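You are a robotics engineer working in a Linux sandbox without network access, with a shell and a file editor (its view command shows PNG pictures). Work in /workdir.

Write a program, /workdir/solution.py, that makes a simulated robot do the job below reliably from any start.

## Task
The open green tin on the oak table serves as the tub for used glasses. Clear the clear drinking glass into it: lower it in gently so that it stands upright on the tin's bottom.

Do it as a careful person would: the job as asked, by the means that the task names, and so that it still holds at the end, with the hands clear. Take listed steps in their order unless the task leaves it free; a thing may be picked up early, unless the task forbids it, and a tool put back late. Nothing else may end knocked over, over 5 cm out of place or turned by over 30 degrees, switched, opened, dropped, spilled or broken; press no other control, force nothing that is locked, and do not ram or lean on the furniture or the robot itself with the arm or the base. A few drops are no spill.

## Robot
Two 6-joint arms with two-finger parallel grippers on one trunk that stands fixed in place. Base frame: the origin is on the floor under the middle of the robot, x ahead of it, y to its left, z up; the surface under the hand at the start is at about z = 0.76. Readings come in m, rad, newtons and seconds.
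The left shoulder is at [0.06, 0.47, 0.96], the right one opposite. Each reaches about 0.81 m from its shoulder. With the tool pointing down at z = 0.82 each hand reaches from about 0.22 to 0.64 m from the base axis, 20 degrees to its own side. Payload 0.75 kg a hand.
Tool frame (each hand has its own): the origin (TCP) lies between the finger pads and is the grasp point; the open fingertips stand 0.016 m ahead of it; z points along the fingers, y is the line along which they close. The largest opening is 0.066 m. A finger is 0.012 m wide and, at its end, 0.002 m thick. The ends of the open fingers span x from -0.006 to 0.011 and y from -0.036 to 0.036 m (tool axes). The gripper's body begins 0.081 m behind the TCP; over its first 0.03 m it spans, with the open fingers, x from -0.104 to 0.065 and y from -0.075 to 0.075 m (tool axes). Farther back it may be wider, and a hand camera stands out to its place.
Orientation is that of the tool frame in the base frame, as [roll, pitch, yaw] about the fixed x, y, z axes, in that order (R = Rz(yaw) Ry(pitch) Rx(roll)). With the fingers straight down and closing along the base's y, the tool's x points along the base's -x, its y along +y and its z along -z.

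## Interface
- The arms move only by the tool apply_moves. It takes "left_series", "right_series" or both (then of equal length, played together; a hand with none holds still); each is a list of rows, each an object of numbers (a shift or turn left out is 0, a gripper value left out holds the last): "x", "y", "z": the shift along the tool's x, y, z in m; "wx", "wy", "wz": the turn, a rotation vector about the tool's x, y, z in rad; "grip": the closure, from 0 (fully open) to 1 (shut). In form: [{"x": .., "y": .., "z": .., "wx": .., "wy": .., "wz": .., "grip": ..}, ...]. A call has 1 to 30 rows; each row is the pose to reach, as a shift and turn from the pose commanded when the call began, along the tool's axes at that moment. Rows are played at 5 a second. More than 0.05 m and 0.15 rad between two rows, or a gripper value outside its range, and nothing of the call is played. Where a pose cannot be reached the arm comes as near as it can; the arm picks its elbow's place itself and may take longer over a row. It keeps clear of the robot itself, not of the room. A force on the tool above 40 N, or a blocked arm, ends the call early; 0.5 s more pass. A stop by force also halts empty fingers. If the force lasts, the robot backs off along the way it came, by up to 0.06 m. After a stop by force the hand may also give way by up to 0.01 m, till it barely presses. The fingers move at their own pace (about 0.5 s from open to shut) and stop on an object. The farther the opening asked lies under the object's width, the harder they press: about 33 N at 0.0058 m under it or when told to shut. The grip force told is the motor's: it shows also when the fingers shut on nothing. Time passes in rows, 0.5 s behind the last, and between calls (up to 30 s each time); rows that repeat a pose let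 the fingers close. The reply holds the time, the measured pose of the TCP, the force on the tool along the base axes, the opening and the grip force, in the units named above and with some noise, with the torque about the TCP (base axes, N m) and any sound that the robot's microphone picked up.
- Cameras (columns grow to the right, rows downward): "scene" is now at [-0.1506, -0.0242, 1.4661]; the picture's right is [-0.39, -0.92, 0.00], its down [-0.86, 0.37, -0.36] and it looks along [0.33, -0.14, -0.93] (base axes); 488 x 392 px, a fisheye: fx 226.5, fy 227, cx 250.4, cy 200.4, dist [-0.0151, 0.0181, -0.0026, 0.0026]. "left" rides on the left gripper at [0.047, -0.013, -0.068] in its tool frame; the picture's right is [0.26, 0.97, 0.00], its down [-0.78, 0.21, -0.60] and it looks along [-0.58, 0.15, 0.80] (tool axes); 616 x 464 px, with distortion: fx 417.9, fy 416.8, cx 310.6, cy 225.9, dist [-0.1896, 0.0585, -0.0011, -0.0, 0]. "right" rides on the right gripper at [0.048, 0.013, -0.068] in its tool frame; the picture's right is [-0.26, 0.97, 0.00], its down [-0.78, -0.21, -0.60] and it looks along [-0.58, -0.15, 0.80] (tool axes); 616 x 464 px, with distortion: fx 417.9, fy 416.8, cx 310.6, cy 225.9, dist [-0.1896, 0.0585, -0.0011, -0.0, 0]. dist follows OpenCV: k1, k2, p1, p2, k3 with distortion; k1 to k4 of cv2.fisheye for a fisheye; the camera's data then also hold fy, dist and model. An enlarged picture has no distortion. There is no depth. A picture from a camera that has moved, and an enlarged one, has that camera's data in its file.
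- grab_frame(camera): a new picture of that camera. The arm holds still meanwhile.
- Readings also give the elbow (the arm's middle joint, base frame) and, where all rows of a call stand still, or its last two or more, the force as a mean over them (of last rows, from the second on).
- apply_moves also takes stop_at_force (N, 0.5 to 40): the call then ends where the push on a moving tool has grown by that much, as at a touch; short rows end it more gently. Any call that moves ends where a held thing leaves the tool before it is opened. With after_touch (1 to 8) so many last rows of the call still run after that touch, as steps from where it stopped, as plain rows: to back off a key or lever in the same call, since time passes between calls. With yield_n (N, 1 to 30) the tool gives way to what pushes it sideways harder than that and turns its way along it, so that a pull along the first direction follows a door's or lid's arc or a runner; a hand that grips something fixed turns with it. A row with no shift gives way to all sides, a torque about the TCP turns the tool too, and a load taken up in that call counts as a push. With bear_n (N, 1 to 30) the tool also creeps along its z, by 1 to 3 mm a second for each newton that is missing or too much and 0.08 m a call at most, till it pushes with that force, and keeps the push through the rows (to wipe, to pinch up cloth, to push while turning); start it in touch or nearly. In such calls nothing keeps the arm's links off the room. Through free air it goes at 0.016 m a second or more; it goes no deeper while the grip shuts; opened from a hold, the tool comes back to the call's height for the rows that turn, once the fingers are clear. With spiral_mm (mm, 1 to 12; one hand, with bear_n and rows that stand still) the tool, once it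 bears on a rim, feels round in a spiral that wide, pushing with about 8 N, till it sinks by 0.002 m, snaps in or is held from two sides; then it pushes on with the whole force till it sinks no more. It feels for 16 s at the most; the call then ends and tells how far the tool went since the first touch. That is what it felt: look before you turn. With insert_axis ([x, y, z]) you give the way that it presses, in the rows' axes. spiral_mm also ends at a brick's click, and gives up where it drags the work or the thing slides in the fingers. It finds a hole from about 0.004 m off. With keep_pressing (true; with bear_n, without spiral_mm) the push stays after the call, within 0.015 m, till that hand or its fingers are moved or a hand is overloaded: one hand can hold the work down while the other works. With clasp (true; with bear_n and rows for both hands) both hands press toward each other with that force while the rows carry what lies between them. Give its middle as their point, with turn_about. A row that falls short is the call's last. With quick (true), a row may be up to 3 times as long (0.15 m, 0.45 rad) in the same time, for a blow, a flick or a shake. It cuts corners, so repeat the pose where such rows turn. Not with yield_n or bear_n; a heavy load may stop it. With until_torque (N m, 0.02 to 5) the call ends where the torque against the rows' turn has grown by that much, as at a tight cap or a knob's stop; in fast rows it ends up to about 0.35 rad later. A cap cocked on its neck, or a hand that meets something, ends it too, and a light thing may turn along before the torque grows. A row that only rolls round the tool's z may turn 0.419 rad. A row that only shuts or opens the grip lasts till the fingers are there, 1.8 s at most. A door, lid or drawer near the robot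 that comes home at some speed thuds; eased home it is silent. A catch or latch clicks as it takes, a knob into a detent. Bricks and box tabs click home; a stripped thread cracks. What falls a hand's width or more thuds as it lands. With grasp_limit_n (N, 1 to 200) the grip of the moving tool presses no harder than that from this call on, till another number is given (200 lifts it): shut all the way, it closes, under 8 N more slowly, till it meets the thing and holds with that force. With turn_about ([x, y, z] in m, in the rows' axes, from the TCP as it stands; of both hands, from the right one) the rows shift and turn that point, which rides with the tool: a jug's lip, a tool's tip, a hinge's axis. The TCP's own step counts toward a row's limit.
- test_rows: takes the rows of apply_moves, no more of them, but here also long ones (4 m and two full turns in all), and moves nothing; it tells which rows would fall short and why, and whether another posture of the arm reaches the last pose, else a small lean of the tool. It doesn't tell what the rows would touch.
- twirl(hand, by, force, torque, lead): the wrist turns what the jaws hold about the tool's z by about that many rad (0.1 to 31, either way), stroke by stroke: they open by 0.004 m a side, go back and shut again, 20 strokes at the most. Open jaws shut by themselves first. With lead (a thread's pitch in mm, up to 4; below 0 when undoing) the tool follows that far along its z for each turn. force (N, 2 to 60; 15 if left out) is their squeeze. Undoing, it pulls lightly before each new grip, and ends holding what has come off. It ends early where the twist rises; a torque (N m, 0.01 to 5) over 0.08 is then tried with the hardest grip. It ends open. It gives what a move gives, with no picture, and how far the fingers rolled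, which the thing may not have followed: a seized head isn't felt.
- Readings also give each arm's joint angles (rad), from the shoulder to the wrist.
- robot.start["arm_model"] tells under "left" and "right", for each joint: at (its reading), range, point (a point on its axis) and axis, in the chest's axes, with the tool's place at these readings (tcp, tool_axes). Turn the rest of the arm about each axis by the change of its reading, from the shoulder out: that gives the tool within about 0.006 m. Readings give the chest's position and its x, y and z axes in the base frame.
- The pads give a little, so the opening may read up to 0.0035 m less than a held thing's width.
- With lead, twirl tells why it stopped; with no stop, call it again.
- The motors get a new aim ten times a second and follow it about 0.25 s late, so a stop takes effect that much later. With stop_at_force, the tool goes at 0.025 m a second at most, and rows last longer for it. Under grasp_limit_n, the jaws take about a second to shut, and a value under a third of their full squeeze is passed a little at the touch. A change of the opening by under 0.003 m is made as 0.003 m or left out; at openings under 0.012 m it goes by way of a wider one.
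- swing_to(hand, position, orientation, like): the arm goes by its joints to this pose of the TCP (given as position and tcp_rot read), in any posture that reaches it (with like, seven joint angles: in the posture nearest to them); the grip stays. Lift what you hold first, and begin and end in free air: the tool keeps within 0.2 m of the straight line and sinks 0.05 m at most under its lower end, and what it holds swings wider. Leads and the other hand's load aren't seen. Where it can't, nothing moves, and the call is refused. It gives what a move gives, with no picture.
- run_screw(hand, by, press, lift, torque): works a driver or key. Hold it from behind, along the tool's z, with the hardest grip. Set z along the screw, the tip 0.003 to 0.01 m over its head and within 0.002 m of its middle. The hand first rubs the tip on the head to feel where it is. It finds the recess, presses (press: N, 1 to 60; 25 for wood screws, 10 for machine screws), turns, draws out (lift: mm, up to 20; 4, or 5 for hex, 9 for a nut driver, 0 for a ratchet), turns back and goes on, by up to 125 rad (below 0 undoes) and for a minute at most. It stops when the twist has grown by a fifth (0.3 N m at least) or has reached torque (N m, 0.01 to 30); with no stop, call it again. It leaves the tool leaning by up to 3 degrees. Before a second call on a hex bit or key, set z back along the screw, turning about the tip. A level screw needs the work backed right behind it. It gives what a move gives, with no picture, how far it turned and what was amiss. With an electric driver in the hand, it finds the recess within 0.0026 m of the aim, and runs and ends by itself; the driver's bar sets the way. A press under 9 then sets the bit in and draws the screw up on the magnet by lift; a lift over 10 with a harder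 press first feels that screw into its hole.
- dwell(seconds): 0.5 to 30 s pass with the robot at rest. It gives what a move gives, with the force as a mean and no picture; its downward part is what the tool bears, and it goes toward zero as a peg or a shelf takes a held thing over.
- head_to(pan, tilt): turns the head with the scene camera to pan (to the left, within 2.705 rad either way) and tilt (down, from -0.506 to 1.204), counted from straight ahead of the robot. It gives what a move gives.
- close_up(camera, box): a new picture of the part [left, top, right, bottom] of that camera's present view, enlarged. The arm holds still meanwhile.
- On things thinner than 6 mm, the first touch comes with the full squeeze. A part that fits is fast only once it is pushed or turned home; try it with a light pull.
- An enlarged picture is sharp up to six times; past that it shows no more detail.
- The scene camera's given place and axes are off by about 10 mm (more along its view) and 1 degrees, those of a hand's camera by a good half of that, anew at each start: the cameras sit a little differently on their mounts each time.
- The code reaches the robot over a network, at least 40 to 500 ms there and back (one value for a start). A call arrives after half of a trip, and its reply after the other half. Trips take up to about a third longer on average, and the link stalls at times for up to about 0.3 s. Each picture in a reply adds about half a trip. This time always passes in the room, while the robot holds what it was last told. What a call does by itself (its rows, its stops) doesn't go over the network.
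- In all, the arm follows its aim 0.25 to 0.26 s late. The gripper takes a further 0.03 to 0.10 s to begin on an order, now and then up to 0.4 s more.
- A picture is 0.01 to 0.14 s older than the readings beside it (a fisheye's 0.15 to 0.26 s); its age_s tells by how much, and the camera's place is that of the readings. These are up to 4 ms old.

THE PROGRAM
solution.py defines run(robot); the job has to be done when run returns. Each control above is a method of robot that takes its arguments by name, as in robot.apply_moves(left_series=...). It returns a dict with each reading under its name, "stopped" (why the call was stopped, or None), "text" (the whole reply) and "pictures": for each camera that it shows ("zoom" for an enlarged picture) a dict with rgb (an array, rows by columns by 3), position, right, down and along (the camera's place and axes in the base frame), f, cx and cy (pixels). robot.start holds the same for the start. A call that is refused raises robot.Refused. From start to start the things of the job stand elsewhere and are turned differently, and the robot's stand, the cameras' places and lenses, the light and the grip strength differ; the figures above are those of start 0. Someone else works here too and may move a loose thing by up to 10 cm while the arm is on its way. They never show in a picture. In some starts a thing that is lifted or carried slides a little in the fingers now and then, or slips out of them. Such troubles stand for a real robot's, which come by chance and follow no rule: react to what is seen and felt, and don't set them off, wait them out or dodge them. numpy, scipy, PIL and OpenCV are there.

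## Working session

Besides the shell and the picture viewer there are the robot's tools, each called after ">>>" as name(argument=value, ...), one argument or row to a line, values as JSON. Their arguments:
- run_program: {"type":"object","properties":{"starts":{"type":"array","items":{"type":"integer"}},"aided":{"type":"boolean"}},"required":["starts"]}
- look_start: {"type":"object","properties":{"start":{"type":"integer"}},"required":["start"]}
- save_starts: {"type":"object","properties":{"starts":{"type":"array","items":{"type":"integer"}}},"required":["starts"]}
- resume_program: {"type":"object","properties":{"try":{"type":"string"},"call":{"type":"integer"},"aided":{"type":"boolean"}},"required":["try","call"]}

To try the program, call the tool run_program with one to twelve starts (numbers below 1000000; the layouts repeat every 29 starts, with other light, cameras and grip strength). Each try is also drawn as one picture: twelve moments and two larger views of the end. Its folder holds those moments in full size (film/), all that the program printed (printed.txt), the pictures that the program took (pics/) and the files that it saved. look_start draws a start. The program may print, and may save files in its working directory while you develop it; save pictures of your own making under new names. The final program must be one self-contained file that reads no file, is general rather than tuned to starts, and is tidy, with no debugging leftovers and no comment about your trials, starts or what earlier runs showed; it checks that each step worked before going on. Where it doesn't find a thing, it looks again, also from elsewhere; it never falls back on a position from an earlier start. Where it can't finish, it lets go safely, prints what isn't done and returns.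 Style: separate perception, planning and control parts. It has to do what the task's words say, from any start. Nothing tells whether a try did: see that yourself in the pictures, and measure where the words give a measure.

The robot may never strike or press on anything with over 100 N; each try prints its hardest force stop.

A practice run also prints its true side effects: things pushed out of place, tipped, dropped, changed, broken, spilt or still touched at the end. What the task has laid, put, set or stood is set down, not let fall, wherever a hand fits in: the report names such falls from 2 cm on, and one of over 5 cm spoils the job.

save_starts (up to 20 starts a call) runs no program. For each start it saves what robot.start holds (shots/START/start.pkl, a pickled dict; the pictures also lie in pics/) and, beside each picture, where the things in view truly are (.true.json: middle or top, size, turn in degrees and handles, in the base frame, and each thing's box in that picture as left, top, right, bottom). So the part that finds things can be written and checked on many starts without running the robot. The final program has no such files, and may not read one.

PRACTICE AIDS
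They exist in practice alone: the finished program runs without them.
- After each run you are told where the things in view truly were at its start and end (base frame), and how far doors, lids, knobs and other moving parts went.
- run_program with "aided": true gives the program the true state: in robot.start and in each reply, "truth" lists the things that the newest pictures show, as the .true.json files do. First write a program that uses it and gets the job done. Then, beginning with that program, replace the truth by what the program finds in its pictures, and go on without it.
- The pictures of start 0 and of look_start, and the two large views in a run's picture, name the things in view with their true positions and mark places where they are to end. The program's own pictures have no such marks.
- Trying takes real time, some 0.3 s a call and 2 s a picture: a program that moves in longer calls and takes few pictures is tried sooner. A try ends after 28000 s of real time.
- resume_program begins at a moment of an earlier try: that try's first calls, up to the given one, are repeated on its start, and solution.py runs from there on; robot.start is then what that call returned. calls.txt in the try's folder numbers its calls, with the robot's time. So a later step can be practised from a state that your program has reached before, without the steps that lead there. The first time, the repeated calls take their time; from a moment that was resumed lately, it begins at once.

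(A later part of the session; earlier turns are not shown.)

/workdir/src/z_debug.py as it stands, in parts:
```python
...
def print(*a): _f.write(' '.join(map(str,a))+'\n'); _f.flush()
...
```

```bash
cd /workdir && cat > stops.py <<'E'
import sys,glob,re,numpy as np
rows=[]
for d in sorted(sum([glob.glob(f'runs/{r}_*') for r in sys.argv[1:]],[])):
    try: L=open(d+'/moves.txt').read().strip().split('\n')
    except: continue
    prev={}
    for l in L:
        m=re.match(r'(\S+) (\w+) (\w+) str (\S+) cmd r (\S+) z (\S+) pos \[(.*)\] Fr (\S+) Fz (\S+) \|F\| (\S+) (?:Fb (\S+) )?gap (\S+) gf (\S+) ?(STOP)?',l)
        if not m: continue
        r=dict(d=d[5:],t=float(m[1]),h=m[2],tag=m[3],s=float(m[4]),r=float(m[5]),z=float(m[6]),pos=np.array(m[7].split(),float),Fr=float(m[8]),Fb=float(m[11] or 'nan'),gf=float(m[13]),stop=bool(m[14]))
        r['p']=prev.get(m[2]); prev[m[2]]=r; rows.append(r)
if __name__=='__main__':
    # torque level per run/hand
    from collections import defaultdict
    T=defaultdict(lambda:[[],[]])
    for r in rows:
        h=np.sqrt(.303**2-(r['s']/2)**2)
        if r['r']<-60 and not r['stop']: T[r['d'],r['h']][0].append(r['Fr']*h)
        if r['r']>60 and not r['stop']: T[r['d'],r['h']][1].append(r['Fr']*h)
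    for k,v in T.items():
        n=[r for r in rows if (r['d'],r['h'])==k]
        print(k,'retract %.1f extend %.1f'%(np.median(v[0]) if v[0] else 0,np.median(v[1]) if v[1] else 0),'maxstr %.3f'%max(r['s'] for r in n),'stops',sum(r['stop'] for r in n))
E
python3 stops.py 010 011 012 013; python3 - <<'E'
import sys; sys.argv=['x','012','013']
exec(open('/workdir/stops.py').read().split("if __name__")[0])
print('retractions from >0.565')
for r in rows:
    p=r['p']
    if p and p['s']>0.565 and r['r']<-12: print(r['d'],r['h'][0],r['tag'][:8],'%.3f>%.3f'%(p['s'],r['s']),'r',r['r'],'z',r['z'],'Fprev',p['Fr'],p['Fb'],'load' if r['gf']>20 else '','STOP' if r['stop'] else '')
E
```

```text
('010_start30', 'right') retract -0.7 extend -2.6 maxstr 0.578 stops 0
('010_start32', 'left') retract -2.0 extend -2.8 maxstr 0.576 stops 1
('010_start32', 'right') retract -2.1 extend 0.0 maxstr 0.404 stops 0
('010_start34', 'left') retract 1.6 extend -2.8 maxstr 0.573 stops 0
('010_start34', 'right') retract 0.9 extend -2.9 maxstr 0.534 stops 0
('010_start35', 'right') retract 2.3 extend -3.1 maxstr 0.600 stops 13
('010_start36', 'right') retract 0.0 extend -1.2 maxstr 0.571 stops 0
('010_start37', 'right') retract -0.1 extend -3.3 maxstr 0.581 stops 0
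('010_start38', 'left') retract 0.6 extend -2.9 maxstr 0.587 stops 0
('010_start38', 'right') retract 1.6 extend -3.0 maxstr 0.465 stops 0
('010_start39', 'right') retract -0.4 extend -1.3 maxstr 0.574 stops 0
('010_start39', 'left') retract -1.8 extend 0.0 maxstr 0.590 stops 0
('010_start40', 'right') retract 0.1 extend -1.8 maxstr 0.563 stops 0
('010_start40', 'left') retract 0.2 extend -3.3 maxstr 0.573 stops 0
('010_start41', 'right') retract -1.9 extend 0.5 maxstr 0.491 stops 1
('010_start42', 'left') retract -0.2 extend -2.9 maxstr 0.425 stops 0
('010_start42', 'right') retract 0.5 extend -2.7 maxstr 0.583 stops 0
('010_start45', 'right') retract 2.5 extend -2.9 maxstr 0.555 stops 0
('012_start14', 'left') retract 2.6 extend -2.8 maxstr 0.532 stops 0
('012_start14', 'right') retract 1.8 extend -2.8 maxstr 0.584 stops 0
('012_start15', 'left') retract 2.7 extend -2.7 maxstr 0.586 stops 1
('012_start15', 'right') retract 2.2 extend -2.6 maxstr 0.586 stops 0
('012_start2', 'left') retract 2.9 extend -3.1 maxstr 0.521 stops 0
('012_start2', 'right') retract 1.8 extend -2.6 maxstr 0.584 stops 0
('012_start32', 'left') retract 0.6 extend -2.9 maxstr 0.569 stops 0
('012_start35', 'right') retract -1.3 extend -3.0 maxstr 0.573 stops 0
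('012_start41', 'right') retract -1.0 extend -1.4 maxstr 0.559 stops 0
('013_start14', 'left') retract 0.2 extend -2.7 maxstr 0.530 stops 0
('013_start14', 'right') retract 2.8 extend -2.9 maxstr 0.588 stops 44
('013_start15', 'left') retract 2.6 extend -2.9 maxstr 0.588 stops 0
('013_start15', 'right') retract 1.9 extend -2.6 maxstr 0.586 stops 0
('013_start2', 'left') retract 2.6 extend -3.3 maxstr 0.587 stops 39
('013_start2', 'right') retract 2.4 extend -2.7 maxstr 0.587 stops 2
('013_start31', 'right') retract 2.3 extend -3.1 maxstr 0.587 stops 3
('013_start31', 'left') retract 2.4 extend -2.9 maxstr 0.587 stops 15
('013_start43', 'left') retract 2.5 extend -2.8 maxstr 0.588 stops 59
('013_start43', 'right') retract 2.0 extend -3.3 maxstr 0.588 stops 0
('013_start44', 'right') retract -1.7 extend -2.4 maxstr 0.586 stops 0
('013_start44', 'left') retract -2.1 extend -2.9 maxstr 0.588 stops 0
retractions from >0.565
012_start14 r survey 0.583>0.406 r -327.0 z 365.0 Fprev 30.5 -7.8  
012_start14 r survey 0.583>0.404 r -285.0 z 484.0 Fprev 7.3 -1.5  
012_start14 r survey 0.584>0.407 r -280.0 z 493.0 Fprev -34.7 4.9  
012_start14 r survey 0.584>0.403 r -287.0 z 493.0 Fprev -33.6 4.4  
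012_start15 r set_open 0.579>0.555 r -25.0 z 51.0 Fprev 1.7 2.5  
012_start15 r survey 0.572>0.399 r -214.0 z 414.0 Fprev 1.0 -8.7  
012_start15 l survey 0.585>0.399 r -226.0 z 395.0 Fprev 25.3 -8.2  
012_start15 r set_open 0.578>0.553 r -26.0 z 49.0 Fprev -17.9 6.6  
012_start15 r survey 0.569>0.398 r -210.0 z 421.0 Fprev 1.3 -7.4  
012_start2 r survey 0.584>0.397 r -322.0 z 463.0 Fprev -23.8 -0.9  
012_start2 r survey 0.584>0.395 r -337.0 z 454.0 Fprev -32.3 4.0  
012_start32 l tin_near 0.569>0.434 r -26.0 z -8.0 Fprev 1.4 -10.5 load 
012_start35 r survey 0.573>0.406 r -162.0 z 163.0 Fprev -5.2 -6.6  
013_start14 r survey 0.585>0.408 r -330.0 z 348.0 Fprev 37.9 -7.2  
013_start14 r set_open 0.575>0.546 r -28.0 z 44.0 Fprev -1.2 3.2  
013_start14 r set_open 0.581>0.556 r -27.0 z 44.0 Fprev -15.2 1.6  
013_start14 r survey 0.568>0.408 r -213.0 z 497.0 Fprev -1.8 -8.4  
013_start14 r set_open 0.581>0.554 r -28.0 z 44.0 Fprev -25.6 3.9  
013_start14 r survey 0.567>0.404 r -178.0 z 466.0 Fprev -1.5 -9.3  
013_start14 r set_open 0.585>0.559 r -27.0 z 44.0 Fprev 13.4 -0.1  
013_start14 r survey 0.571>0.407 r -192.0 z 516.0 Fprev -3.3 -8.6  
013_start14 r set_open 0.585>0.556 r -26.0 z 45.0 Fprev 2.3 6.8  
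013_start14 r survey 0.567>0.407 r -127.0 z 503.0 Fprev 0.6 -9.1  
013_start14 r set_open 0.585>0.557 r -27.0 z 44.0 Fprev -0.7 1.3  
013_start14 r survey 0.567>0.410 r -154.0 z 545.0 Fprev -1.0 -8.9  
013_start15 r set_open 0.584>0.564 r -23.0 z 57.0 Fprev -12.4 4.7  
013_start15 r survey 0.580>0.397 r -247.0 z 410.0 Fprev -0.2 -7.7  
013_start15 l survey 0.584>0.404 r -192.0 z 414.0 Fprev 37.2 -7.5  
013_start15 r set_open 0.581>0.554 r -27.0 z 47.0 Fprev 1.2 1.1  
013_start15 r survey 0.568>0.399 r -201.0 z 463.0 Fprev 1.3 -8.4  
013_start2 r survey 0.585>0.399 r -297.0 z 397.0 Fprev 37.9 -6.2  
013_start2 r locate 0.587>0.545 r -15.0 z -6.0 Fprev -19.5 3.7  
013_start2 r survey 0.584>0.392 r -245.0 z 463.0 Fprev 9.4 -7.1  
013_start2 r locate 0.586>0.548 r -16.0 z -9.0 Fprev -35.9 3.1  
013_start2 r set_open 0.585>0.562 r -25.0 z 50.0 Fprev -26.7 1.9  
013_start2 r survey 0.574>0.401 r -282.0 z 513.0 Fprev -3.8 -8.2  
013_start2 l set_open 0.572>0.549 r -27.0 z 51.0 Fprev -22.9 3.6  
013_start2 l set_open 0.575>0.549 r -28.0 z 47.0 Fprev -8.1 4.5  
013_start2 l set_open 0.578>0.552 r -27.0 z 44.0 Fprev -14.9 4.3  
013_start2 l survey 0.567>0.408 r -112.0 z 439.0 Fprev -2.4 -8.8  
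013_start2 l set_open 0.585>0.557 r -26.0 z 44.0 Fprev 7.5 4.7  
013_start2 l survey 0.568>0.407 r -75.0 z 486.0 Fprev -2.2 -9.0  
013_start2 l set_open 0.585>0.558 r -27.0 z 43.0 Fprev -17.9 4.0  
013_start2 l survey 0.567>0.410 r -55.0 z 481.0 Fprev -2.0 -8.4  
013_start31 r set_open 0.585>0.561 r -25.0 z 53.0 Fprev -20.2 5.8  
013_start31 r survey 0.578>0.394 r -274.0 z 429.0 Fprev -0.7 -9.1  
013_start31 l set_open 0.574>0.546 r -27.0 z 45.0 Fprev 6.4 4.5  
013_start31 l set_open 0.584>0.558 r -25.0 z 44.0 Fprev -7.3 5.8  
013_start31 l survey 0.572>0.410 r -117.0 z 440.0 Fprev -2.7 -8.6  
013_start31 l set_open 0.584>0.558 r -25.0 z 44.0 Fprev -6.2 5.9  
013_start31 l survey 0.571>0.409 r -79.0 z 465.0 Fprev -3.1 -8.5  
013_start31 l set_open 0.585>0.557 r -28.0 z 44.0 Fprev -7.9 3.5  
013_start31 r locate 0.586>0.548 r -14.0 z -5.0 Fprev -35.5 3.3  
013_start31 r set_open 0.573>0.549 r -27.0 z 49.0 Fprev -11.9 4.6  
013_start31 r locate 0.586>0.549 r -15.0 z -10.0 Fprev -35.9 4.1  
013_start31 r set_open 0.584>0.560 r -26.0 z 48.0 Fprev -31.1 2.4  
013_start31 r survey 0.573>0.398 r -294.0 z 505.0 Fprev -4.1 -7.8  
013_start31 l set_open 0.573>0.549 r -27.0 z 51.0 Fprev -10.1 3.2  
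013_start31 l survey 0.566>0.402 r -283.0 z 440.0 Fprev -3.4 -7.9  
013_start31 l set_open 0.571>0.547 r -28.0 z 49.0 Fprev -0.9 2.6  
013_start31 l set_open 0.574>0.548 r -27.0 z 47.0 Fprev 11.9 4.5  
013_start43 r locate 0.584>0.548 r -22.0 z 2.0 Fprev 37.9 -7.5  
013_start43 r set_open 0.585>0.558 r -28.0 z 44.0 Fprev -9.7 2.8  
013_start43 r survey 0.567>0.402 r -115.0 z 524.0 Fprev -0.3 -8.5  
013_start43 l set_open 0.577>0.550 r -26.0 z 44.0 Fprev 15.8 4.3  
013_start43 l set_open 0.584>0.556 r -28.0 z 44.0 Fprev 8.6 0.2  
013_start43 l survey 0.570>0.399 r -225.0 z 517.0 Fprev 0.8 -8.8  
013_start43 l set_open 0.585>0.557 r -26.0 z 44.0 Fprev -6.4 4.7  
013_start43 l survey 0.572>0.404 r -129.0 z 466.0 Fprev 0.4 -7.5  
013_start43 l set_open 0.586>0.558 r -28.0 z 44.0 Fprev -11.6 6.4  
013_start43 l survey 0.566>0.401 r -154.0 z 559.0 Fprev 0.6 -8.7  
013_start43 l set_open 0.586>0.558 r -26.0 z 44.0 Fprev -1.1 4.3  
013_start43 l survey 0.566>0.409 r -84.0 z 495.0 Fprev 0.8 -9.5  
013_start44 r survey 0.581>0.400 r -302.0 z 339.0 Fprev -2.6 -6.3  
013_start44 r set_open 0.585>0.565 r -22.0 z 57.0 Fprev 2.8 4.3  
013_start44 r survey 0.582>0.397 r -248.0 z 412.0 Fprev -2.8 -6.3  
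```

```bash
cd /workdir && python3 - <<'E'
import sys; sys.argv=['x','012','013']
exec(open('/workdir/stops.py').read().split("if __name__")[0])
print('first stops (prev two not stop)')
for r in rows:
    p=r['p']
    if r['stop'] and p and not p['stop'] and not (p['p'] and p['p']['stop']): print(r['d'],r['h'][0],r['tag'][:8],'%.3f>%.3f'%(p['s'],r['s']),'r',r['r'],'z',r['z'],'dz',r['pos'][2]-p['pos'][2],'Fprev',p['Fr'],p['Fb'],'F',r['Fr'],r['Fb'],'load' if r['gf']>20 else '')
print('loaded rises w/o stop')
for r in rows:
    p=r['p']
    if not r['stop'] and p and p['s']>0.555 and r['gf']>20 and (r['z']>20 or r['r']<-5) and not p['stop']: print(r['d'],r['h'][0],r['tag'][:8],'%.3f>%.3f'%(p['s'],r['s']),'r',r['r'],'z',r['z'],'dz',r['pos'][2]-p['pos'][2],'Fprev',p['Fr'],p['Fb'],'F',r['Fr'],r['Fb'])
E
grep -h STOPPED runs/013_start2/out.txt | head -2; grep -n "stopped in" runs/013_start2/calls.txt | head -3; head -30 runs/013_start2/calls.txt | cut -c1-200
```

```text
first stops (prev two not stop)
012_start15 l lift 0.574>0.574 r 5.0 z 39.0 dz 10.0 Fprev -1.6 -10.3 F -10.4 0.6 load
013_start14 r lift 0.575>0.575 r 5.0 z 40.0 dz 1.0 Fprev 36.1 -11.1 F 14.8 -0.3 load
013_start14 r locate 0.585>0.584 r 1.0 z 11.0 dz -2.0 Fprev 29.0 -4.0 F 12.6 0.9 
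013_start14 r lift 0.574>0.574 r 3.0 z 39.0 dz 0.0 Fprev 33.4 -11.3 F 4.1 0.3 load
013_start14 r lift 0.573>0.573 r 5.0 z 38.0 dz 2.0 Fprev 32.4 -12.1 F 10.5 -0.1 load
013_start14 r lift 0.574>0.574 r 6.0 z 40.0 dz 2.0 Fprev 27.5 -15.0 F -8.1 1.2 load
013_start14 r lift 0.573>0.573 r 6.0 z 37.0 dz 3.0 Fprev 14.4 -21.1 F 3.4 -1.6 load
013_start14 r lift 0.574>0.573 r 5.0 z 31.0 dz 2.0 Fprev 22.9 -15.6 F -10.4 2.7 load
013_start14 r let_go 0.573>0.574 r 1.0 z 111.0 dz 0.0 Fprev 14.0 -18.0 F 9.0 -1.4 load
013_start2 r survey 0.585>0.584 r -3.0 z 101.0 dz 21.0 Fprev -32.4 4.5 F -31.5 3.2 
013_start2 r lift 0.572>0.572 r 3.0 z 39.0 dz 45.0 Fprev 4.3 -10.9 F 7.0 -0.2 load
013_start2 l lift 0.573>0.573 r 5.0 z 39.0 dz 0.0 Fprev 27.8 -12.8 F -18.1 0.2 load
013_start2 l locate 0.584>0.584 r 0.0 z 10.0 dz 1.0 Fprev 29.8 -5.5 F -6.9 1.5 
013_start2 l lift 0.574>0.574 r 4.0 z 38.0 dz 1.0 Fprev 32.1 -11.2 F -5.4 -0.7 load
013_start2 l lift 0.574>0.574 r 3.0 z 38.0 dz 0.0 Fprev 35.1 -13.2 F -4.9 -0.3 load
013_start2 l lift 0.575>0.574 r 4.0 z 35.0 dz 0.0 Fprev 27.4 -14.6 F 2.7 -0.9 load
013_start2 l lift 0.574>0.573 r 3.0 z 36.0 dz 1.0 Fprev 23.9 -15.3 F -1.7 1.1 load
013_start2 l lift 0.574>0.573 r 5.0 z 35.0 dz 2.0 Fprev 22.6 -25.1 F 0.9 -1.7 load
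013_start2 l lift 0.574>0.573 r 4.0 z 38.0 dz 3.0 Fprev 18.2 -6.2 F -6.9 1.2 load
013_start31 l lift 0.574>0.574 r 4.0 z 38.0 dz 0.0 Fprev 26.1 -12.1 F -8.5 -0.2 load
013_start31 l lift 0.575>0.573 r 4.0 z 39.0 dz 0.0 Fprev 30.6 -14.8 F -7.7 -0.5 load
013_start31 l lift 0.575>0.573 r 4.0 z 39.0 dz 0.0 Fprev 27.4 -16.8 F 1.8 -1.1 load
013_start31 l lift 0.573>0.574 r 6.0 z 35.0 dz 1.0 Fprev 25.8 -23.7 F -4.4 0.7 load
013_start31 r lift 0.574>0.574 r 5.0 z 42.0 dz 2.0 Fprev 6.0 -11.7 F 3.2 -0.7 load
013_start31 r lift 0.574>0.574 r 4.0 z 22.0 dz 1.0 Fprev 14.6 -17.3 F -6.9 -1.3 load
013_start31 l lift 0.574>0.574 r 4.0 z 40.0 dz -2.0 Fprev 30.9 -13.0 F -9.4 -1.1 load
013_start31 l lift 0.573>0.573 r 6.0 z 41.0 dz 0.0 Fprev 10.7 -12.4 F -1.6 -1.0 load
013_start31 l lift 0.574>0.574 r 4.0 z 40.0 dz 1.0 Fprev 32.7 -12.3 F -1.1 0.5 load
013_start43 l lift 0.574>0.574 r 5.0 z 41.0 dz 0.0 Fprev 31.6 -12.4 F -7.1 0.1 load
013_start43 l lift 0.574>0.573 r 5.0 z 37.0 dz 0.0 Fprev 24.7 -14.2 F -6.1 2.4 load
013_start43 l lift 0.574>0.575 r 3.0 z 29.0 dz 3.0 Fprev 15.1 -23.5 F -4.9 0.5 load
013_start43 l lift 0.574>0.574 r 4.0 z 38.0 dz 0.0 Fprev 24.2 -14.6 F -0.7 0.1 load
013_start43 l lift 0.574>0.574 r 4.0 z 36.0 dz 4.0 Fprev 21.7 -25.4 F -2.4 -0.5 load
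013_start43 l lift 0.575>0.574 r 4.0 z 37.0 dz 1.0 Fprev 15.2 -13.1 F -9.0 0.7 load
013_start43 l lift 0.572>0.573 r 6.0 z 34.0 dz 3.0 Fprev 20.7 -20.3 F 6.4 -2.0 load
013_start43 l let_go 0.573>0.574 r 5.0 z 114.0 dz -3.0 Fprev 21.4 -22.9 F 4.8 0.7 load
013_start43 l lift 0.572>0.572 r 6.0 z 32.0 dz 0.0 Fprev 24.6 -22.4 F -2.6 -0.0 load
013_start43 l let_go 0.574>0.575 r 5.0 z 109.0 dz -2.0 Fprev 7.5 -16.8 F 3.7 1.4 load
loaded rises w/o stop
012_start15 r lift 0.557>0.558 r 2.0 z 40.0 dz 1.0 Fprev -14.9 5.8 F -0.1 -10.8
012_start15 r lift 0.558>0.558 r 3.0 z 40.0 dz 38.0 Fprev -0.1 -10.8 F 21.0 -11.7
012_start15 l lift 0.571>0.574 r 2.0 z 40.0 dz 1.0 Fprev -13.1 4.3 F -1.6 -10.3
012_start15 l lift 0.574>0.574 r 3.0 z 29.0 dz 19.0 Fprev 14.8 -8.9 F 17.9 -9.8
012_start15 l lift 0.574>0.572 r -6.0 z 73.0 dz 73.0 Fprev 14.8 -11.6 F 8.1 -11.5
012_start32 l tin_near 0.569>0.434 r -26.0 z -8.0 dz 8.0 Fprev 1.4 -10.5 F 16.2 -12.0
013_start14 r lift 0.575>0.575 r 1.0 z 41.0 dz 0.0 Fprev -19.9 4.0 F 36.1 -11.1
013_start14 r lift 0.581>0.574 r -2.0 z 40.0 dz 1.0 Fprev -9.4 5.3 F 33.4 -11.3
013_start14 r lift 0.582>0.573 r -1.0 z 41.0 dz 2.0 Fprev -30.4 5.4 F 32.4 -12.1
013_start14 r lift 0.585>0.574 r -4.0 z 42.0 dz 3.0 Fprev -2.1 1.9 F 27.5 -15.0
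013_start14 r lift 0.586>0.573 r -10.0 z 37.0 dz 1.0 Fprev -14.6 7.4 F 23.6 -16.3
013_start14 r lift 0.573>0.573 r 6.0 z 36.0 dz 0.0 Fprev 23.6 -16.3 F 14.4 -21.1
013_start14 r lift 0.585>0.575 r -10.0 z 34.0 dz -1.0 Fprev 5.9 9.5 F 21.2 -6.1
013_start14 r lift 0.575>0.574 r 4.0 z 35.0 dz 3.0 Fprev 21.2 -6.1 F 22.9 -15.6
013_start14 r lift 0.574>0.573 r 4.0 z 28.0 dz 3.0 Fprev 6.9 -10.0 F 14.0 -18.0
013_start15 r lift 0.574>0.573 r 1.0 z 40.0 dz 0.0 Fprev -16.9 4.5 F 28.7 -13.6
013_start15 r lift 0.573>0.573 r 3.0 z 40.0 dz 41.0 Fprev 28.7 -13.6 F 27.9 -11.4
013_start15 l lift 0.573>0.573 r 1.0 z 40.0 dz 0.0 Fprev -29.2 3.5 F 3.7 -10.8
013_start15 l lift 0.573>0.573 r 4.0 z 40.0 dz 35.0 Fprev 3.7 -10.8 F -0.8 -11.9
013_start15 l lift 0.573>0.573 r -8.0 z 89.0 dz 91.0 Fprev -0.8 -11.9 F 20.3 -11.8
013_start2 r lift 0.571>0.572 r 1.0 z 39.0 dz 0.0 Fprev -14.9 4.8 F 4.3 -10.9
013_start2 r lift 0.570>0.571 r 1.0 z 40.0 dz 0.0 Fprev -10.2 4.5 F 3.6 -11.5
013_start2 r lift 0.571>0.571 r 4.0 z 41.0 dz 40.0 Fprev 3.6 -11.5 F 22.0 -10.8
013_start2 l lift 0.573>0.573 r 0.0 z 41.0 dz 2.0 Fprev -15.4 6.0 F 27.8 -12.8
013_start2 l lift 0.575>0.574 r 0.0 z 39.0 dz 1.0 Fprev -29.1 4.5 F 32.1 -11.2
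013_start2 l lift 0.579>0.574 r -1.0 z 40.0 dz 2.0 Fprev -25.1 8.5 F 35.1 -13.2
013_start2 l lift 0.585>0.575 r -8.0 z 38.0 dz 4.0 Fprev -2.9 5.2 F 27.4 -14.6
013_start2 l lift 0.586>0.574 r -11.0 z 38.0 dz 2.0 Fprev -9.3 6.7 F 23.9 -15.3
013_start2 l lift 0.573>0.574 r 5.0 z 35.0 dz 0.0 Fprev 15.1 -13.2 F 22.6 -25.1
013_start2 l lift 0.585>0.574 r -10.0 z 38.0 dz -1.0 Fprev -3.5 6.9 F 18.2 -6.2
013_start31 r lift 0.568>0.569 r 1.0 z 40.0 dz 1.0 Fprev -20.6 5.0 F -4.6 -10.0
013_start31 r lift 0.569>0.570 r 4.0 z 39.0 dz 34.0 Fprev -4.6 -10.0 F -3.7 -11.9
013_start31 l lift 0.576>0.574 r -1.0 z 39.0 dz 1.0 Fprev -14.9 5.0 F 26.1 -12.1
013_start31 l lift 0.585>0.575 r -3.0 z 41.0 dz 2.0 Fprev -7.7 4.6 F 30.6 -14.8
013_start31 l lift 0.586>0.575 r -6.0 z 40.0 dz 0.0 Fprev -14.1 5.8 F 27.4 -16.8
013_start31 l lift 0.586>0.574 r -11.0 z 38.0 dz 1.0 Fprev -9.8 8.1 F 20.6 -14.7
013_start31 l lift 0.574>0.573 r 4.0 z 36.0 dz 1.0 Fprev 20.6 -14.7 F 25.8 -23.7
013_start31 l lift 0.573>0.574 r 4.0 z 31.0 dz -1.0 Fprev 23.2 -17.3 F 20.0 -25.8
013_start31 l lower_to 0.585>0.585 r -7.0 z -14.0 dz -12.0 Fprev -10.0 3.9 F -8.4 0.7
013_start31 r lift 0.574>0.574 r 1.0 z 41.0 dz 0.0 Fprev -18.6 5.4 F 6.0 -11.7
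013_start31 r lift 0.573>0.573 r 1.0 z 40.0 dz 0.0 Fprev -14.9 3.2 F 9.3 -12.3
013_start31 r lift 0.573>0.574 r 4.0 z 39.0 dz 18.0 Fprev 9.3 -12.3 F 14.6 -17.3
013_start31 r lift 0.574>0.574 r 3.0 z 21.0 dz 7.0 Fprev 7.7 -6.1 F 28.1 -11.8
013_start31 l lift 0.574>0.574 r 1.0 z 41.0 dz 2.0 Fprev -21.9 3.7 F 30.9 -13.0
013_start31 l lift 0.572>0.573 r 2.0 z 41.0 dz 1.0 Fprev -9.4 4.7 F 10.7 -12.4
013_start31 l lift 0.574>0.574 r 0.0 z 40.0 dz 0.0 Fprev -20.3 4.2 F 32.7 -12.3
013_start43 r lift 0.560>0.561 r 2.0 z 39.0 dz 1.0 Fprev -19.7 5.7 F -2.1 -9.7
013_start43 r lift 0.561>0.562 r 4.0 z 37.0 dz 35.0 Fprev -2.1 -9.7 F -1.4 -11.9
013_start43 r lift 0.562>0.583 r -6.0 z -0.0 dz 40.0 Fprev -1.4 -11.9 F -25.0 8.4
013_start43 l lift 0.577>0.574 r 1.0 z 41.0 dz 1.0 Fprev -11.8 6.6 F 31.6 -12.4
013_start43 l lift 0.584>0.574 r -3.0 z 38.0 dz 1.0 Fprev -1.6 5.3 F 24.7 -14.2
013_start43 l lift 0.573>0.574 r 5.0 z 37.0 dz 8.0 Fprev 11.5 -14.9 F 15.1 -23.5
013_start43 l lift 0.586>0.574 r -5.0 z 40.0 dz 2.0 Fprev -0.4 5.6 F 24.2 -14.6
013_start43 l lift 0.573>0.574 r 5.0 z 38.0 dz 2.0 Fprev 26.0 -19.3 F 21.7 -25.4
013_start43 l lift 0.585>0.575 r -10.0 z 38.0 dz 0.0 Fprev -5.2 6.7 F 15.2 -13.1
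013_start43 l lift 0.585>0.574 r -11.0 z 36.0 dz 1.0 Fprev 7.7 2.0 F 21.8 -11.7
013_start43 l lift 0.574>0.572 r 5.0 z 34.0 dz 0.0 Fprev 21.8 -11.7 F 20.7 -20.3
013_start43 l lift 0.573>0.573 r 5.0 z 30.0 dz 1.0 Fprev 1.6 -7.8 F 21.4 -22.9
013_start43 l let_go 0.583>0.584 r 0.0 z 29.0 dz 23.0 Fprev 27.1 -11.0 F 1.9 -11.7
013_start43 l let_go 0.584>0.585 r 51.0 z 30.0 dz 44.0 Fprev 1.9 -11.7 F -30.8 4.0
013_start43 l lift 0.585>0.576 r -11.0 z 35.0 dz 1.0 Fprev -4.3 8.2 F 19.9 -11.1
013_start43 l lift 0.576>0.572 r 2.0 z 34.0 dz 2.0 Fprev 19.9 -11.1 F 24.6 -22.4
013_start43 l lift 0.573>0.574 r 4.0 z 27.0 dz 2.0 Fprev -3.5 -5.4 F 7.5 -16.8
013_start44 r lift 0.586>0.584 r -6.0 z -33.0 dz -27.0 Fprev -30.6 2.2 F 5.0 1.7
013_start44 l lift 0.571>0.573 r 2.0 z 40.0 dz 0.0 Fprev -3.7 4.1 F -1.7 -11.1
013_start44 l lift 0.573>0.575 r 4.0 z 40.0 dz 38.0 Fprev -1.7 -11.1 F 17.6 -11.2
013_start44 l lift 0.575>0.572 r -8.0 z 87.0 dz 85.0 Fprev 17.6 -11.2 F 6.1 -11.9
013_start44 l tin_near 0.572>0.525 r -7.0 z 5.0 dz 9.0 Fprev 6.1 -11.9 F 24.8 -12.4
  STOPPED apply_moves stopped in row 5 (right hand): the force on the tool passed its limit at 40 N (the readings are from after the stop); the commanded pose is now the me
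  STOPPED apply_moves stopped in row 4 (right hand): the held thing left the tool; the commanded pose is now the measured one
1 2.4 s apply_moves
2 4.6 s apply_moves
3 5.9 s head_to
4 6.0 s grab_frame
5 7.4 s head_to
6 7.5 s grab_frame
7 7.7 s close_up
8 7.9 s close_up
9 8.3 s close_up
10 11.2 s apply_moves
11 11.3 s grab_frame
12 11.7 s close_up
13 14.6 s apply_moves
14 14.7 s close_up
15 14.9 s close_up
16 15.2 s close_up
17 19.2 s apply_moves
18 19.3 s grab_frame
19 21.7 s apply_moves
20 21.8 s grab_frame
21 22.2 s grab_frame
22 23.8 s apply_moves
23 25.4 s apply_moves
24 26.6 s apply_moves
25 30.6 s apply_moves
26 30.7 s close_up
27 30.9 s close_up
28 31.2 s close_up
29 35.2 s apply_moves
30 35.3 s grab_frame
```

```bash
cd /workdir && grep -n "left" runs/013_start43/moves.txt | sed -n 5,75p | cut -c1-150; grep -v STOPPED runs/013_start43/out.txt | sed -n 1,50p | cut -c1-200
```

```text
33:71.4 left locate str 0.587 cmd r 65 z -51 pos [648  69 887] Fr -32.0 Fz 0.9 |F| 32.0 Fb 5.1 gap 0.0661 gf 0.1 
34:73.4 left locate str 0.551 cmd r 1 z -0 pos [656  87 857] Fr 24.3 Fz -8.6 |F| 25.9 Fb -9.3 gap 0.0661 gf 0.0 
35:74.7 left locate str 0.549 cmd r 1 z 26 pos [659  89 882] Fr 23.9 Fz -9.0 |F| 25.7 Fb -10.5 gap 0.0661 gf 0.1 
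36:76.2 left locate str 0.563 cmd r 18 z -18 pos [677  83 891] Fr -24.1 Fz 4.5 |F| 24.6 Fb 6.0 gap 0.0661 gf 0.0 
37:77.7 left locate str 0.567 cmd r -2 z -28 pos [678  82 864] Fr -24.6 Fz 5.6 |F| 25.4 Fb 6.3 gap 0.0661 gf 0.0 
38:79.3 left locate str 0.576 cmd r 10 z -14 pos [688  80 848] Fr -25.9 Fz 5.6 |F| 26.6 Fb 5.6 gap 0.0661 gf 0.0 
39:81.3 left set_opening str 0.577 cmd r 0 z 0 pos [690  81 849] Fr -11.8 Fz 6.6 |F| 13.5 Fb 6.6 gap 0.007 gf 33.0 
40:83.2 left lift str 0.574 cmd r 1 z 41 pos [684  83 850] Fr 31.6 Fz -12.1 |F| 33.9 Fb -12.4 gap 0.0064 gf 33.3 
41:84.4 left lift str 0.574 cmd r 5 z 41 pos [684  83 850] Fr -7.1 Fz 0.0 |F| 7.1 Fb 0.1 gap 0.0064 gf 32.9 STOP
42:86.2 left lift str 0.574 cmd r 6 z 41 pos [684  84 850] Fr -4.5 Fz -1.0 |F| 4.6 Fb -1.0 gap 0.0064 gf 33.0 STOP
43:88.3 left lift str 0.574 cmd r 6 z 40 pos [684  84 850] Fr -4.0 Fz -0.6 |F| 4.1 Fb -0.6 gap 0.0064 gf 33.0 STOP
44:90.0 left lift str 0.574 cmd r 6 z 40 pos [684  83 850] Fr 11.9 Fz -12.2 |F| 17.0 Fb -12.3 gap 0.0064 gf 33.4 
45:91.6 left lower_to_touch str 0.576 cmd r 6 z -3 pos [689  77 866] Fr -9.1 Fz -4.8 |F| 10.3 Fb -4.6 gap 0.0062 gf 33.0 
46:92.5 left lower_to_touch str 0.577 cmd r -2 z -4 pos [690  78 869] Fr 8.8 Fz -4.9 |F| 10.1 Fb -5.2 gap 0.0062 gf 33.0 
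47:93.3 left lower_to_touch str 0.577 cmd r -3 z -4 pos [688  80 864] Fr -4.7 Fz -4.5 |F| 6.7 Fb -4.4 gap 0.0062 gf 33.3 
48:94.2 left lower_to_touch str 0.577 cmd r 1 z -3 pos [689  79 867] Fr 17.2 Fz -4.7 |F| 17.9 Fb -5.2 gap 0.0062 gf 32.7 
49:95.1 left lower_to_touch str 0.577 cmd r -1 z -4 pos [688  79 863] Fr 16.9 Fz -6.1 |F| 18.0 Fb -6.5 gap 0.0062 gf 32.9 
50:96.0 left lower_to_touch str 0.576 cmd r -0 z -3 pos [688  79 863] Fr 15.5 Fz -2.9 |F| 15.8 Fb -3.3 gap 0.0062 gf 33.2 
51:96.9 left lower_to_touch str 0.576 cmd r -0 z -3 pos [687  79 862] Fr -14.8 Fz -1.4 |F| 14.8 Fb -1.0 gap 0.0062 gf 33.5 
52:97.8 left lower_to_touch str 0.576 cmd r 1 z -3 pos [688  80 864] Fr 4.2 Fz 0.7 |F| 4.5 Fb 0.6 gap 0.0062 gf 32.9 
53:98.7 left lower_to_touch str 0.576 cmd r -0 z -3 pos [688  80 863] Fr -22.0 Fz 2.2 |F| 22.2 Fb 2.7 gap 0.0062 gf 32.8 
54:99.5 left lower_to_touch str 0.577 cmd r -0 z -3 pos [688  80 862] Fr -26.8 Fz 1.7 |F| 26.9 Fb 2.4 gap 0.0062 gf 32.9 
55:100.4 left lower_to_touch str 0.577 cmd r 0 z -3 pos [689  81 858] Fr -9.6 Fz 3.0 |F| 10.2 Fb 3.2 gap 0.0062 gf 32.6 
56:101.3 left lower_to_touch str 0.577 cmd r -0 z -3 pos [689  80 856] Fr -13.3 Fz 2.6 |F| 13.6 Fb 2.8 gap 0.0062 gf 33.0 
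57:102.2 left lower_to_touch str 0.577 cmd r -0 z -3 pos [688  79 853] Fr -18.6 Fz 4.4 |F| 19.2 Fb 4.5 gap 0.0062 gf 33.2 
58:103.1 left lower_to_touch str 0.577 cmd r -0 z -3 pos [688  78 852] Fr -7.1 Fz 3.4 |F| 7.9 Fb 3.4 gap 0.0062 gf 32.9 
59:104.0 left lower_to_touch str 0.577 cmd r -1 z -3 pos [688  77 851] Fr -8.5 Fz 2.7 |F| 8.9 Fb 2.7 gap 0.0062 gf 33.2 
60:104.8 left lower_to_touch str 0.577 cmd r -1 z -3 pos [688  78 850] Fr -8.3 Fz 2.7 |F| 9.0 Fb 2.7 gap 0.0062 gf 32.9 
61:105.7 left lower_to_touch str 0.577 cmd r -1 z -3 pos [688  78 850] Fr 6.0 Fz 5.0 |F| 8.1 Fb 5.0 gap 0.0062 gf 32.9 
62:106.6 left lower_to_touch str 0.577 cmd r -1 z -3 pos [689  79 850] Fr 9.6 Fz 5.5 |F| 11.3 Fb 5.5 gap 0.0062 gf 32.5 
63:107.5 left lower_to_touch str 0.577 cmd r -1 z -3 pos [689  79 850] Fr -13.2 Fz 6.7 |F| 14.8 Fb 6.7 gap 0.0062 gf 33.0 
64:108.4 left lower_to_touch str 0.577 cmd r -1 z -3 pos [689  79 850] Fr -1.3 Fz 6.8 |F| 6.9 Fb 6.8 gap 0.0062 gf 33.0 
65:109.2 left lower_to_touch str 0.577 cmd r -1 z -3 pos [688  79 850] Fr -4.0 Fz 7.8 |F| 8.8 Fb 7.8 gap 0.0062 gf 33.0 
66:110.8 left set_opening str 0.577 cmd r 0 z 5 pos [690  83 848] Fr 15.8 Fz 4.3 |F| 16.4 Fb 4.3 gap 0.0423 gf 0.0 
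67:113.1 left set_opening str 0.550 cmd r -26 z 44 pos [658  95 857] Fr 24.9 Fz -9.4 |F| 26.6 Fb -10.2 gap 0.0423 gf 0.1 
68:115.0 left set_opening str 0.549 cmd r 4 z 34 pos [658  92 885] Fr 8.4 Fz -7.7 |F| 11.5 Fb -8.3 gap 0.0423 gf 0.1 
69:117.3 left survey str 0.564 cmd r 0 z 105 pos [656  93 988] Fr 0.4 Fz -7.5 |F| 7.5 Fb -7.3 gap 0.0423 gf 0.0 
70:121.4 left survey str 0.407 cmd r -142 z 442 pos [ 279  473 1104] Fr 9.6 Fz 2.8 |F| 10.0 Fb -6.6 gap 0.0423 gf 0.1 
71:122.9 left set_opening str 0.407 cmd r 0 z 0 pos [ 278  474 1104] Fr 11.1 Fz 7.9 |F| 13.6 Fb -5.2 gap 0.0661 gf 0.0 
72:128.1 left pick str 0.553 cmd r 347 z 1 pos [567  86 946] Fr -23.8 Fz -2.1 |F| 23.9 Fb 4.7 gap 0.0661 gf 0.1 
73:130.7 left locate str 0.584 cmd r 80 z -44 pos [628  50 888] Fr -28.5 Fz 0.6 |F| 28.6 Fb 4.5 gap 0.0661 gf 0.0 
74:131.6 left locate str 0.587 cmd r 1 z 1 pos [634  53 890] Fr -31.6 Fz -0.1 |F| 31.6 Fb 4.3 gap 0.0661 gf 0.1 
75:133.8 left locate str 0.558 cmd r 11 z 1 pos [633  34 858] Fr 24.6 Fz -8.5 |F| 26.1 Fb -9.0 gap 0.0661 gf 0.2 
76:135.1 left locate str 0.555 cmd r 0 z 28 pos [633  35 883] Fr 25.1 Fz -8.3 |F| 26.7 Fb -9.7 gap 0.0661 gf 0.0 
77:136.6 left locate str 0.572 cmd r 20 z -16 pos [646  17 897] Fr -25.2 Fz 4.7 |F| 25.7 Fb 6.4 gap 0.0661 gf 0.1 
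78:138.1 left locate str 0.576 cmd r -3 z -31 pos [645  15 865] Fr -21.1 Fz 6.2 |F| 22.1 Fb 6.7 gap 0.0661 gf 0.2 
79:139.3 left locate str 0.584 cmd r 10 z -12 pos [653  10 855] Fr -27.5 Fz 6.5 |F| 28.3 Fb 6.5 gap 0.0661 gf 0.1 
80:141.5 left set_opening str 0.584 cmd r 0 z 0 pos [653   9 855] Fr -1.6 Fz 5.3 |F| 5.5 Fb 5.3 gap 0.0053 gf 32.5 
81:143.3 left lift str 0.574 cmd r -3 z 38 pos [648  10 856] Fr 24.7 Fz -14.6 |F| 29.0 Fb -14.2 gap 0.0053 gf 33.2 
82:144.7 left lift str 0.573 cmd r 5 z 37 pos [649  12 856] Fr -6.1 Fz 2.5 |F| 6.8 Fb 2.4 gap 0.0053 gf 33.4 STOP
83:146.2 left lift str 0.573 cmd r 5 z 37 pos [648  12 856] Fr 11.5 Fz -15.1 |F| 19.1 Fb -14.9 gap 0.0053 gf 33.2 
84:147.7 left lift str 0.574 cmd r 5 z 37 pos [650  10 864] Fr 15.1 Fz -23.6 |F| 28.0 Fb -23.5 gap 0.0053 gf 32.7 
85:149.1 left lift str 0.575 cmd r 3 z 29 pos [651  10 867] Fr -4.9 Fz 0.5 |F| 4.9 Fb 0.5 gap 0.0053 gf 33.0 STOP
86:150.5 left lower_to_touch str 0.583 cmd r 2 z -3 pos [653  10 867] Fr -28.6 Fz 2.4 |F| 28.9 Fb 3.0 gap 0.0053 gf 33.0 
87:151.4 left lower_to_touch str 0.585 cmd r 1 z -3 pos [653   8 863] Fr -28.7 Fz 3.0 |F| 29.2 Fb 3.5 gap 0.0053 gf 33.4 
88:152.4 left lower_to_touch str 0.585 cmd r -0 z -3 pos [653   9 861] Fr -22.6 Fz 3.7 |F| 23.1 Fb 4.0 gap 0.0053 gf 32.8 
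89:153.2 left lower_to_touch str 0.585 cmd r -0 z -3 pos [655   9 862] Fr -3.4 Fz 2.3 |F| 4.1 Fb 2.3 gap 0.0053 gf 32.9 
90:154.1 left lower_to_touch str 0.584 cmd r -1 z -3 pos [655  10 859] Fr 4.1 Fz 3.0 |F| 5.1 Fb 3.0 gap 0.0053 gf 33.1 
91:155.2 left lower_to_touch str 0.584 cmd r -1 z -3 pos [653  10 855] Fr -17.3 Fz 3.8 |F| 17.7 Fb 3.8 gap 0.0053 gf 33.2 
92:156.1 left lower_to_touch str 0.584 cmd r 0 z -3 pos [653  10 855] Fr -21.1 Fz 7.7 |F| 22.5 Fb 7.7 gap 0.0053 gf 32.7 
93:157.7 left set_opening str 0.584 cmd r -0 z 5 pos [653   8 856] Fr 8.6 Fz 0.2 |F| 8.9 Fb 0.2 gap 0.0423 gf 0.1 
94:159.8 left set_opening str 0.556 cmd r -28 z 44 pos [629  30 874] Fr 23.3 Fz -9.6 |F| 25.3 Fb -10.6 gap 0.0423 gf 0.1 
95:161.3 left set_opening str 0.557 cmd r 3 z 24 pos [632  32 893] Fr 0.2 Fz -9.9 |F| 9.9 Fb -9.9 gap 0.0423 gf 0.0 
96:163.6 left survey str 0.570 cmd r 0 z 97 pos [631  34 990] Fr 0.8 Fz -8.9 |F| 8.9 Fb -8.8 gap 0.0423 gf 0.0 
97:167.9 left survey str 0.399 cmd r -225 z 517 pos [ 275  471 1102] Fr 11.0 Fz 4.7 |F| 12.1 Fb -7.0 gap 0.0423 gf 0.0 
98:169.0 left set_opening str 0.399 cmd r 0 z 0 pos [ 274  473 1102] Fr 7.8 Fz 1.9 |F| 8.2 Fb -5.7 gap 0.0661 gf 0.1 
99:174.2 left pick str 0.549 cmd r 354 z 7 pos [568  81 949] Fr -23.4 Fz -2.7 |F| 23.6 Fb 4.0 gap 0.0661 gf 0.1 
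100:176.9 left locate str 0.588 cmd r 67 z -57 pos [646  63 889] Fr -32.3 Fz -0.5 |F| 32.3 Fb 3.9 gap 0.0661 gf 0.0 
101:179.0 left locate str 0.563 cmd r 8 z -0 pos [667  78 856] Fr 26.6 Fz -7.7 |F| 27.7 Fb -8.3 gap 0.0661 gf 0.0 
102:180.2 left locate str 0.561 cmd r 0 z 29 pos [666  74 883] Fr 27.6 Fz -8.4 |F| 28.9 Fb -10.0 gap 0.0661 gf 0.2 
103:181.7 left locate str 0.577 cmd r 18 z -18 pos [682  63 894] Fr -27.3 Fz 2.7 |F| 27.6 Fb 4.5 gap 0.0661 gf 0.0 
survey t 7.9 glass [ 660 -140  852] err [4 2 0] tin [683 244 845] err [2 9 0] tilt 0
plan right 57.5 -1 [648  44 760] left
  locate [680 243 835] err [ -1   8 -10] skew [ 3.   0.1 -1.1] off [ 2  2 -4] 0.97
align shift [-3 -1 12] tin err [-1  8  0]
survey t 15.5 glass [ 657 -139  852] err [1 3 0] tin [680 243 845] err [-1  8  0] tilt 0
plan right 57.5 -1 [652  20 760] left
  locate [ 653 -141  848] err [-3  1 -4] skew [ 1.6  2.7 -1.1] off [  5  -2 -12] 0.92
  locate [ 658 -146  850] err [ 2 -4 -2] skew [ 2.8 -0.3 -1.9] off [  5  -2 -12] 0.92
 preclose t33.4 gap 0.0661 F 4.8 tcp [ 647 -181  851] str 0.559 | glass [ 656 -142  806] tilt 0 foot 0.76 intool [44 35 20]
 closed t35.2 gap 0.0081 F 5.7 tcp [ 648 -180  852] str 0.560 | glass [ 652 -139  807] tilt 2 foot 0.759 intool [47 36 16]
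  hold lean 57.5
 lifted t38.5 gap 0.0056 F -11.9 tcp [ 649 -181  888] str 0.562 | glass [ 662 -141  844] tilt 7 foot 0.793 intool [41 38 23]
 over t43.5 gap 0.0056 F 8.1 tcp [675 -16 890] str 0.586 | glass [659  30 856] tilt 17 foot 0.798 intool [33 44 23]
 touch left 0.0029 t51.0 gap 0.0056 F 9.6 tcp [674 -18 854] str 0.585 | glass [656  29 817] tilt 16 foot 0.761 intool [35 45 23]
 released t55.9 gap 0.0423 F -14.7 tcp [647 -29 900] str 0.556 | glass [669  36 806] tilt 0 foot 0.76 intool [68 36 86]
survey t 63.6 glass [669  41 852] err [0 5 0] tin [680 243 845] err [-1  8  0] tilt 0
plan left 57.5 1 None left
  locate [671  48 851] err [ 2 12 -1] skew [ 2.8  0.5 -1.9] off [ 2  2 -4] 0.97
  locate [674  47 849] err [ 5 11 -3] skew [ 2.3  2.  -2.5] off [ 2  2 -4] 0.97
 preclose t79.3 gap 0.0661 F 5.6 tcp [688  80 848] str 0.576 | glass [669  36 806] tilt 0 foot 0.76 intool [ 42 -44  20]
 closed t81.3 gap 0.007 F 6.6 tcp [690  81 849] str 0.577 | glass [668  33 808] tilt 3 foot 0.759 intool [ 42 -49  18]
  hold lean 57.5
Setback: the left arm does not get to its goal.
  truth {'name': 'tumbler', 'centre': [0.664, 0.035, 0.809], 'size': [0.08, 0.078, 0.092], 'yaw': 32.0, 'tilt': 3, 'foot_top_z': [0.761, 0.857]}
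 over t90.0 gap 0.0064 F -12.3 tcp [684  83 850] str 0.574 | glass [664  35 809] tilt 3 foot 0.761 intool [ 40 -49  21]
 touch left -0.0000 t109.2 gap 0.0062 F 7.8 tcp [688  79 850] str 0.577 | glass [669  29 809] tilt 5 foot 0.759 intool [ 41 -50  20]
 released t115.0 gap 0.0423 F -8.3 tcp [658  92 885] str 0.549 | glass [671  27 806] tilt 0 foot 0.76 intool [ 53 -53  71]
survey t 122.9 glass [672  32 852] err [1 5 0] tin [680 243 845] err [-1  8  0] tilt 0
plan left 57.5 -1 None left
  locate [673  38 851] err [ 2 11 -1] skew [ 2.9  0.7 -1.8] off [ 2  2 -4] 0.97
  locate [676  36 852] err [5 9 0] skew [ 2.7 -0.1 -2.3] off [ 2  2 -4] 0.97
 preclose t139.3 gap 0.0661 F 6.5 tcp [653  10 855] str 0.584 | glass [671  27 806] tilt 0 foot 0.76 intool [43 20 27]
 closed t141.5 gap 0.0053 F 5.3 tcp [653   9 855] str 0.584 | glass [674  22 808] tilt 3 foot 0.759 intool [39 20 30]
  hold lean 57.5
Setback: the left arm does not get to its goal.
  truth {'name': 'tumbler', 'centre': [0.675, 0.021, 0.82], 'size': [0.08, 0.078, 0.092], 'yaw': 29.0, 'tilt': 7, 'foot_top_z': [0.768, 0.872]}
 over t149.1 gap 0.0053 F 0.5 tcp [651  10 867] str 0.575 | glass [675  21 820] tilt 7 foot 0.768 intool [40 20 30]
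 touch left 0.0016 t156.1 gap 0.0053 F 7.7 tcp [653  10 855] str 0.584 | glass [675  23 808] tilt 4 foot 0.759 intool [39 21 30]
 released t161.3 gap 0.0423 F -9.9 tcp [632  32 893] str 0.557 | glass [675  23 806] tilt 0 foot 0.76 intool [56 18 78]
survey t 169.0 glass [675  27 852] err [0 4 0] tin [680 243 845] err [-1  8  0] tilt 0
plan left 57.5 1 None left
  locate [678  35 851] err [ 3 12 -1] skew [ 2.8  0.7 -1.9] off [ 2  2 -4] 0.97
  locate [680  33 850] err [ 5 10 -2] skew [ 2.3  1.3 -2.3] off [ 2  2 -4] 0.97
 preclose t184.8 gap 0.0661 F 7.7 tcp [695  65 850] str 0.586 | glass [676  23 806] tilt 0 foot 0.76 intool [ 44 -41  20]
 closed t186.9 gap 0.0056 F 5.6 tcp [697  66 851] str 0.586 | glass [677  15 809] tilt 6 foot 0.759 intool [ 43 -51  20]
  hold lean 57.5
Setback: the left arm does not get to its goal.
  truth {'name': 'tumbler', 'centre': [0.673, 0.014, 0.817], 'size': [0.08, 0.078, 0.092], 'yaw': 28.0, 'tilt': 9, 'foot_top_z': [0.764, 0.869]}
 over t194.7 gap 0.0053 F -0.5 tcp [691  68 859] str 0.574 | glass [673  14 816] tilt 9 foot 0.764 intool [ 44 -52  22]
 touch left 0.0008 t204.4 gap 0.005 F 8.6 tcp [695  65 852] str 0.585 | glass [677  14 809] tilt 6 foot 0.759 intool [ 43 -50  22]
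```

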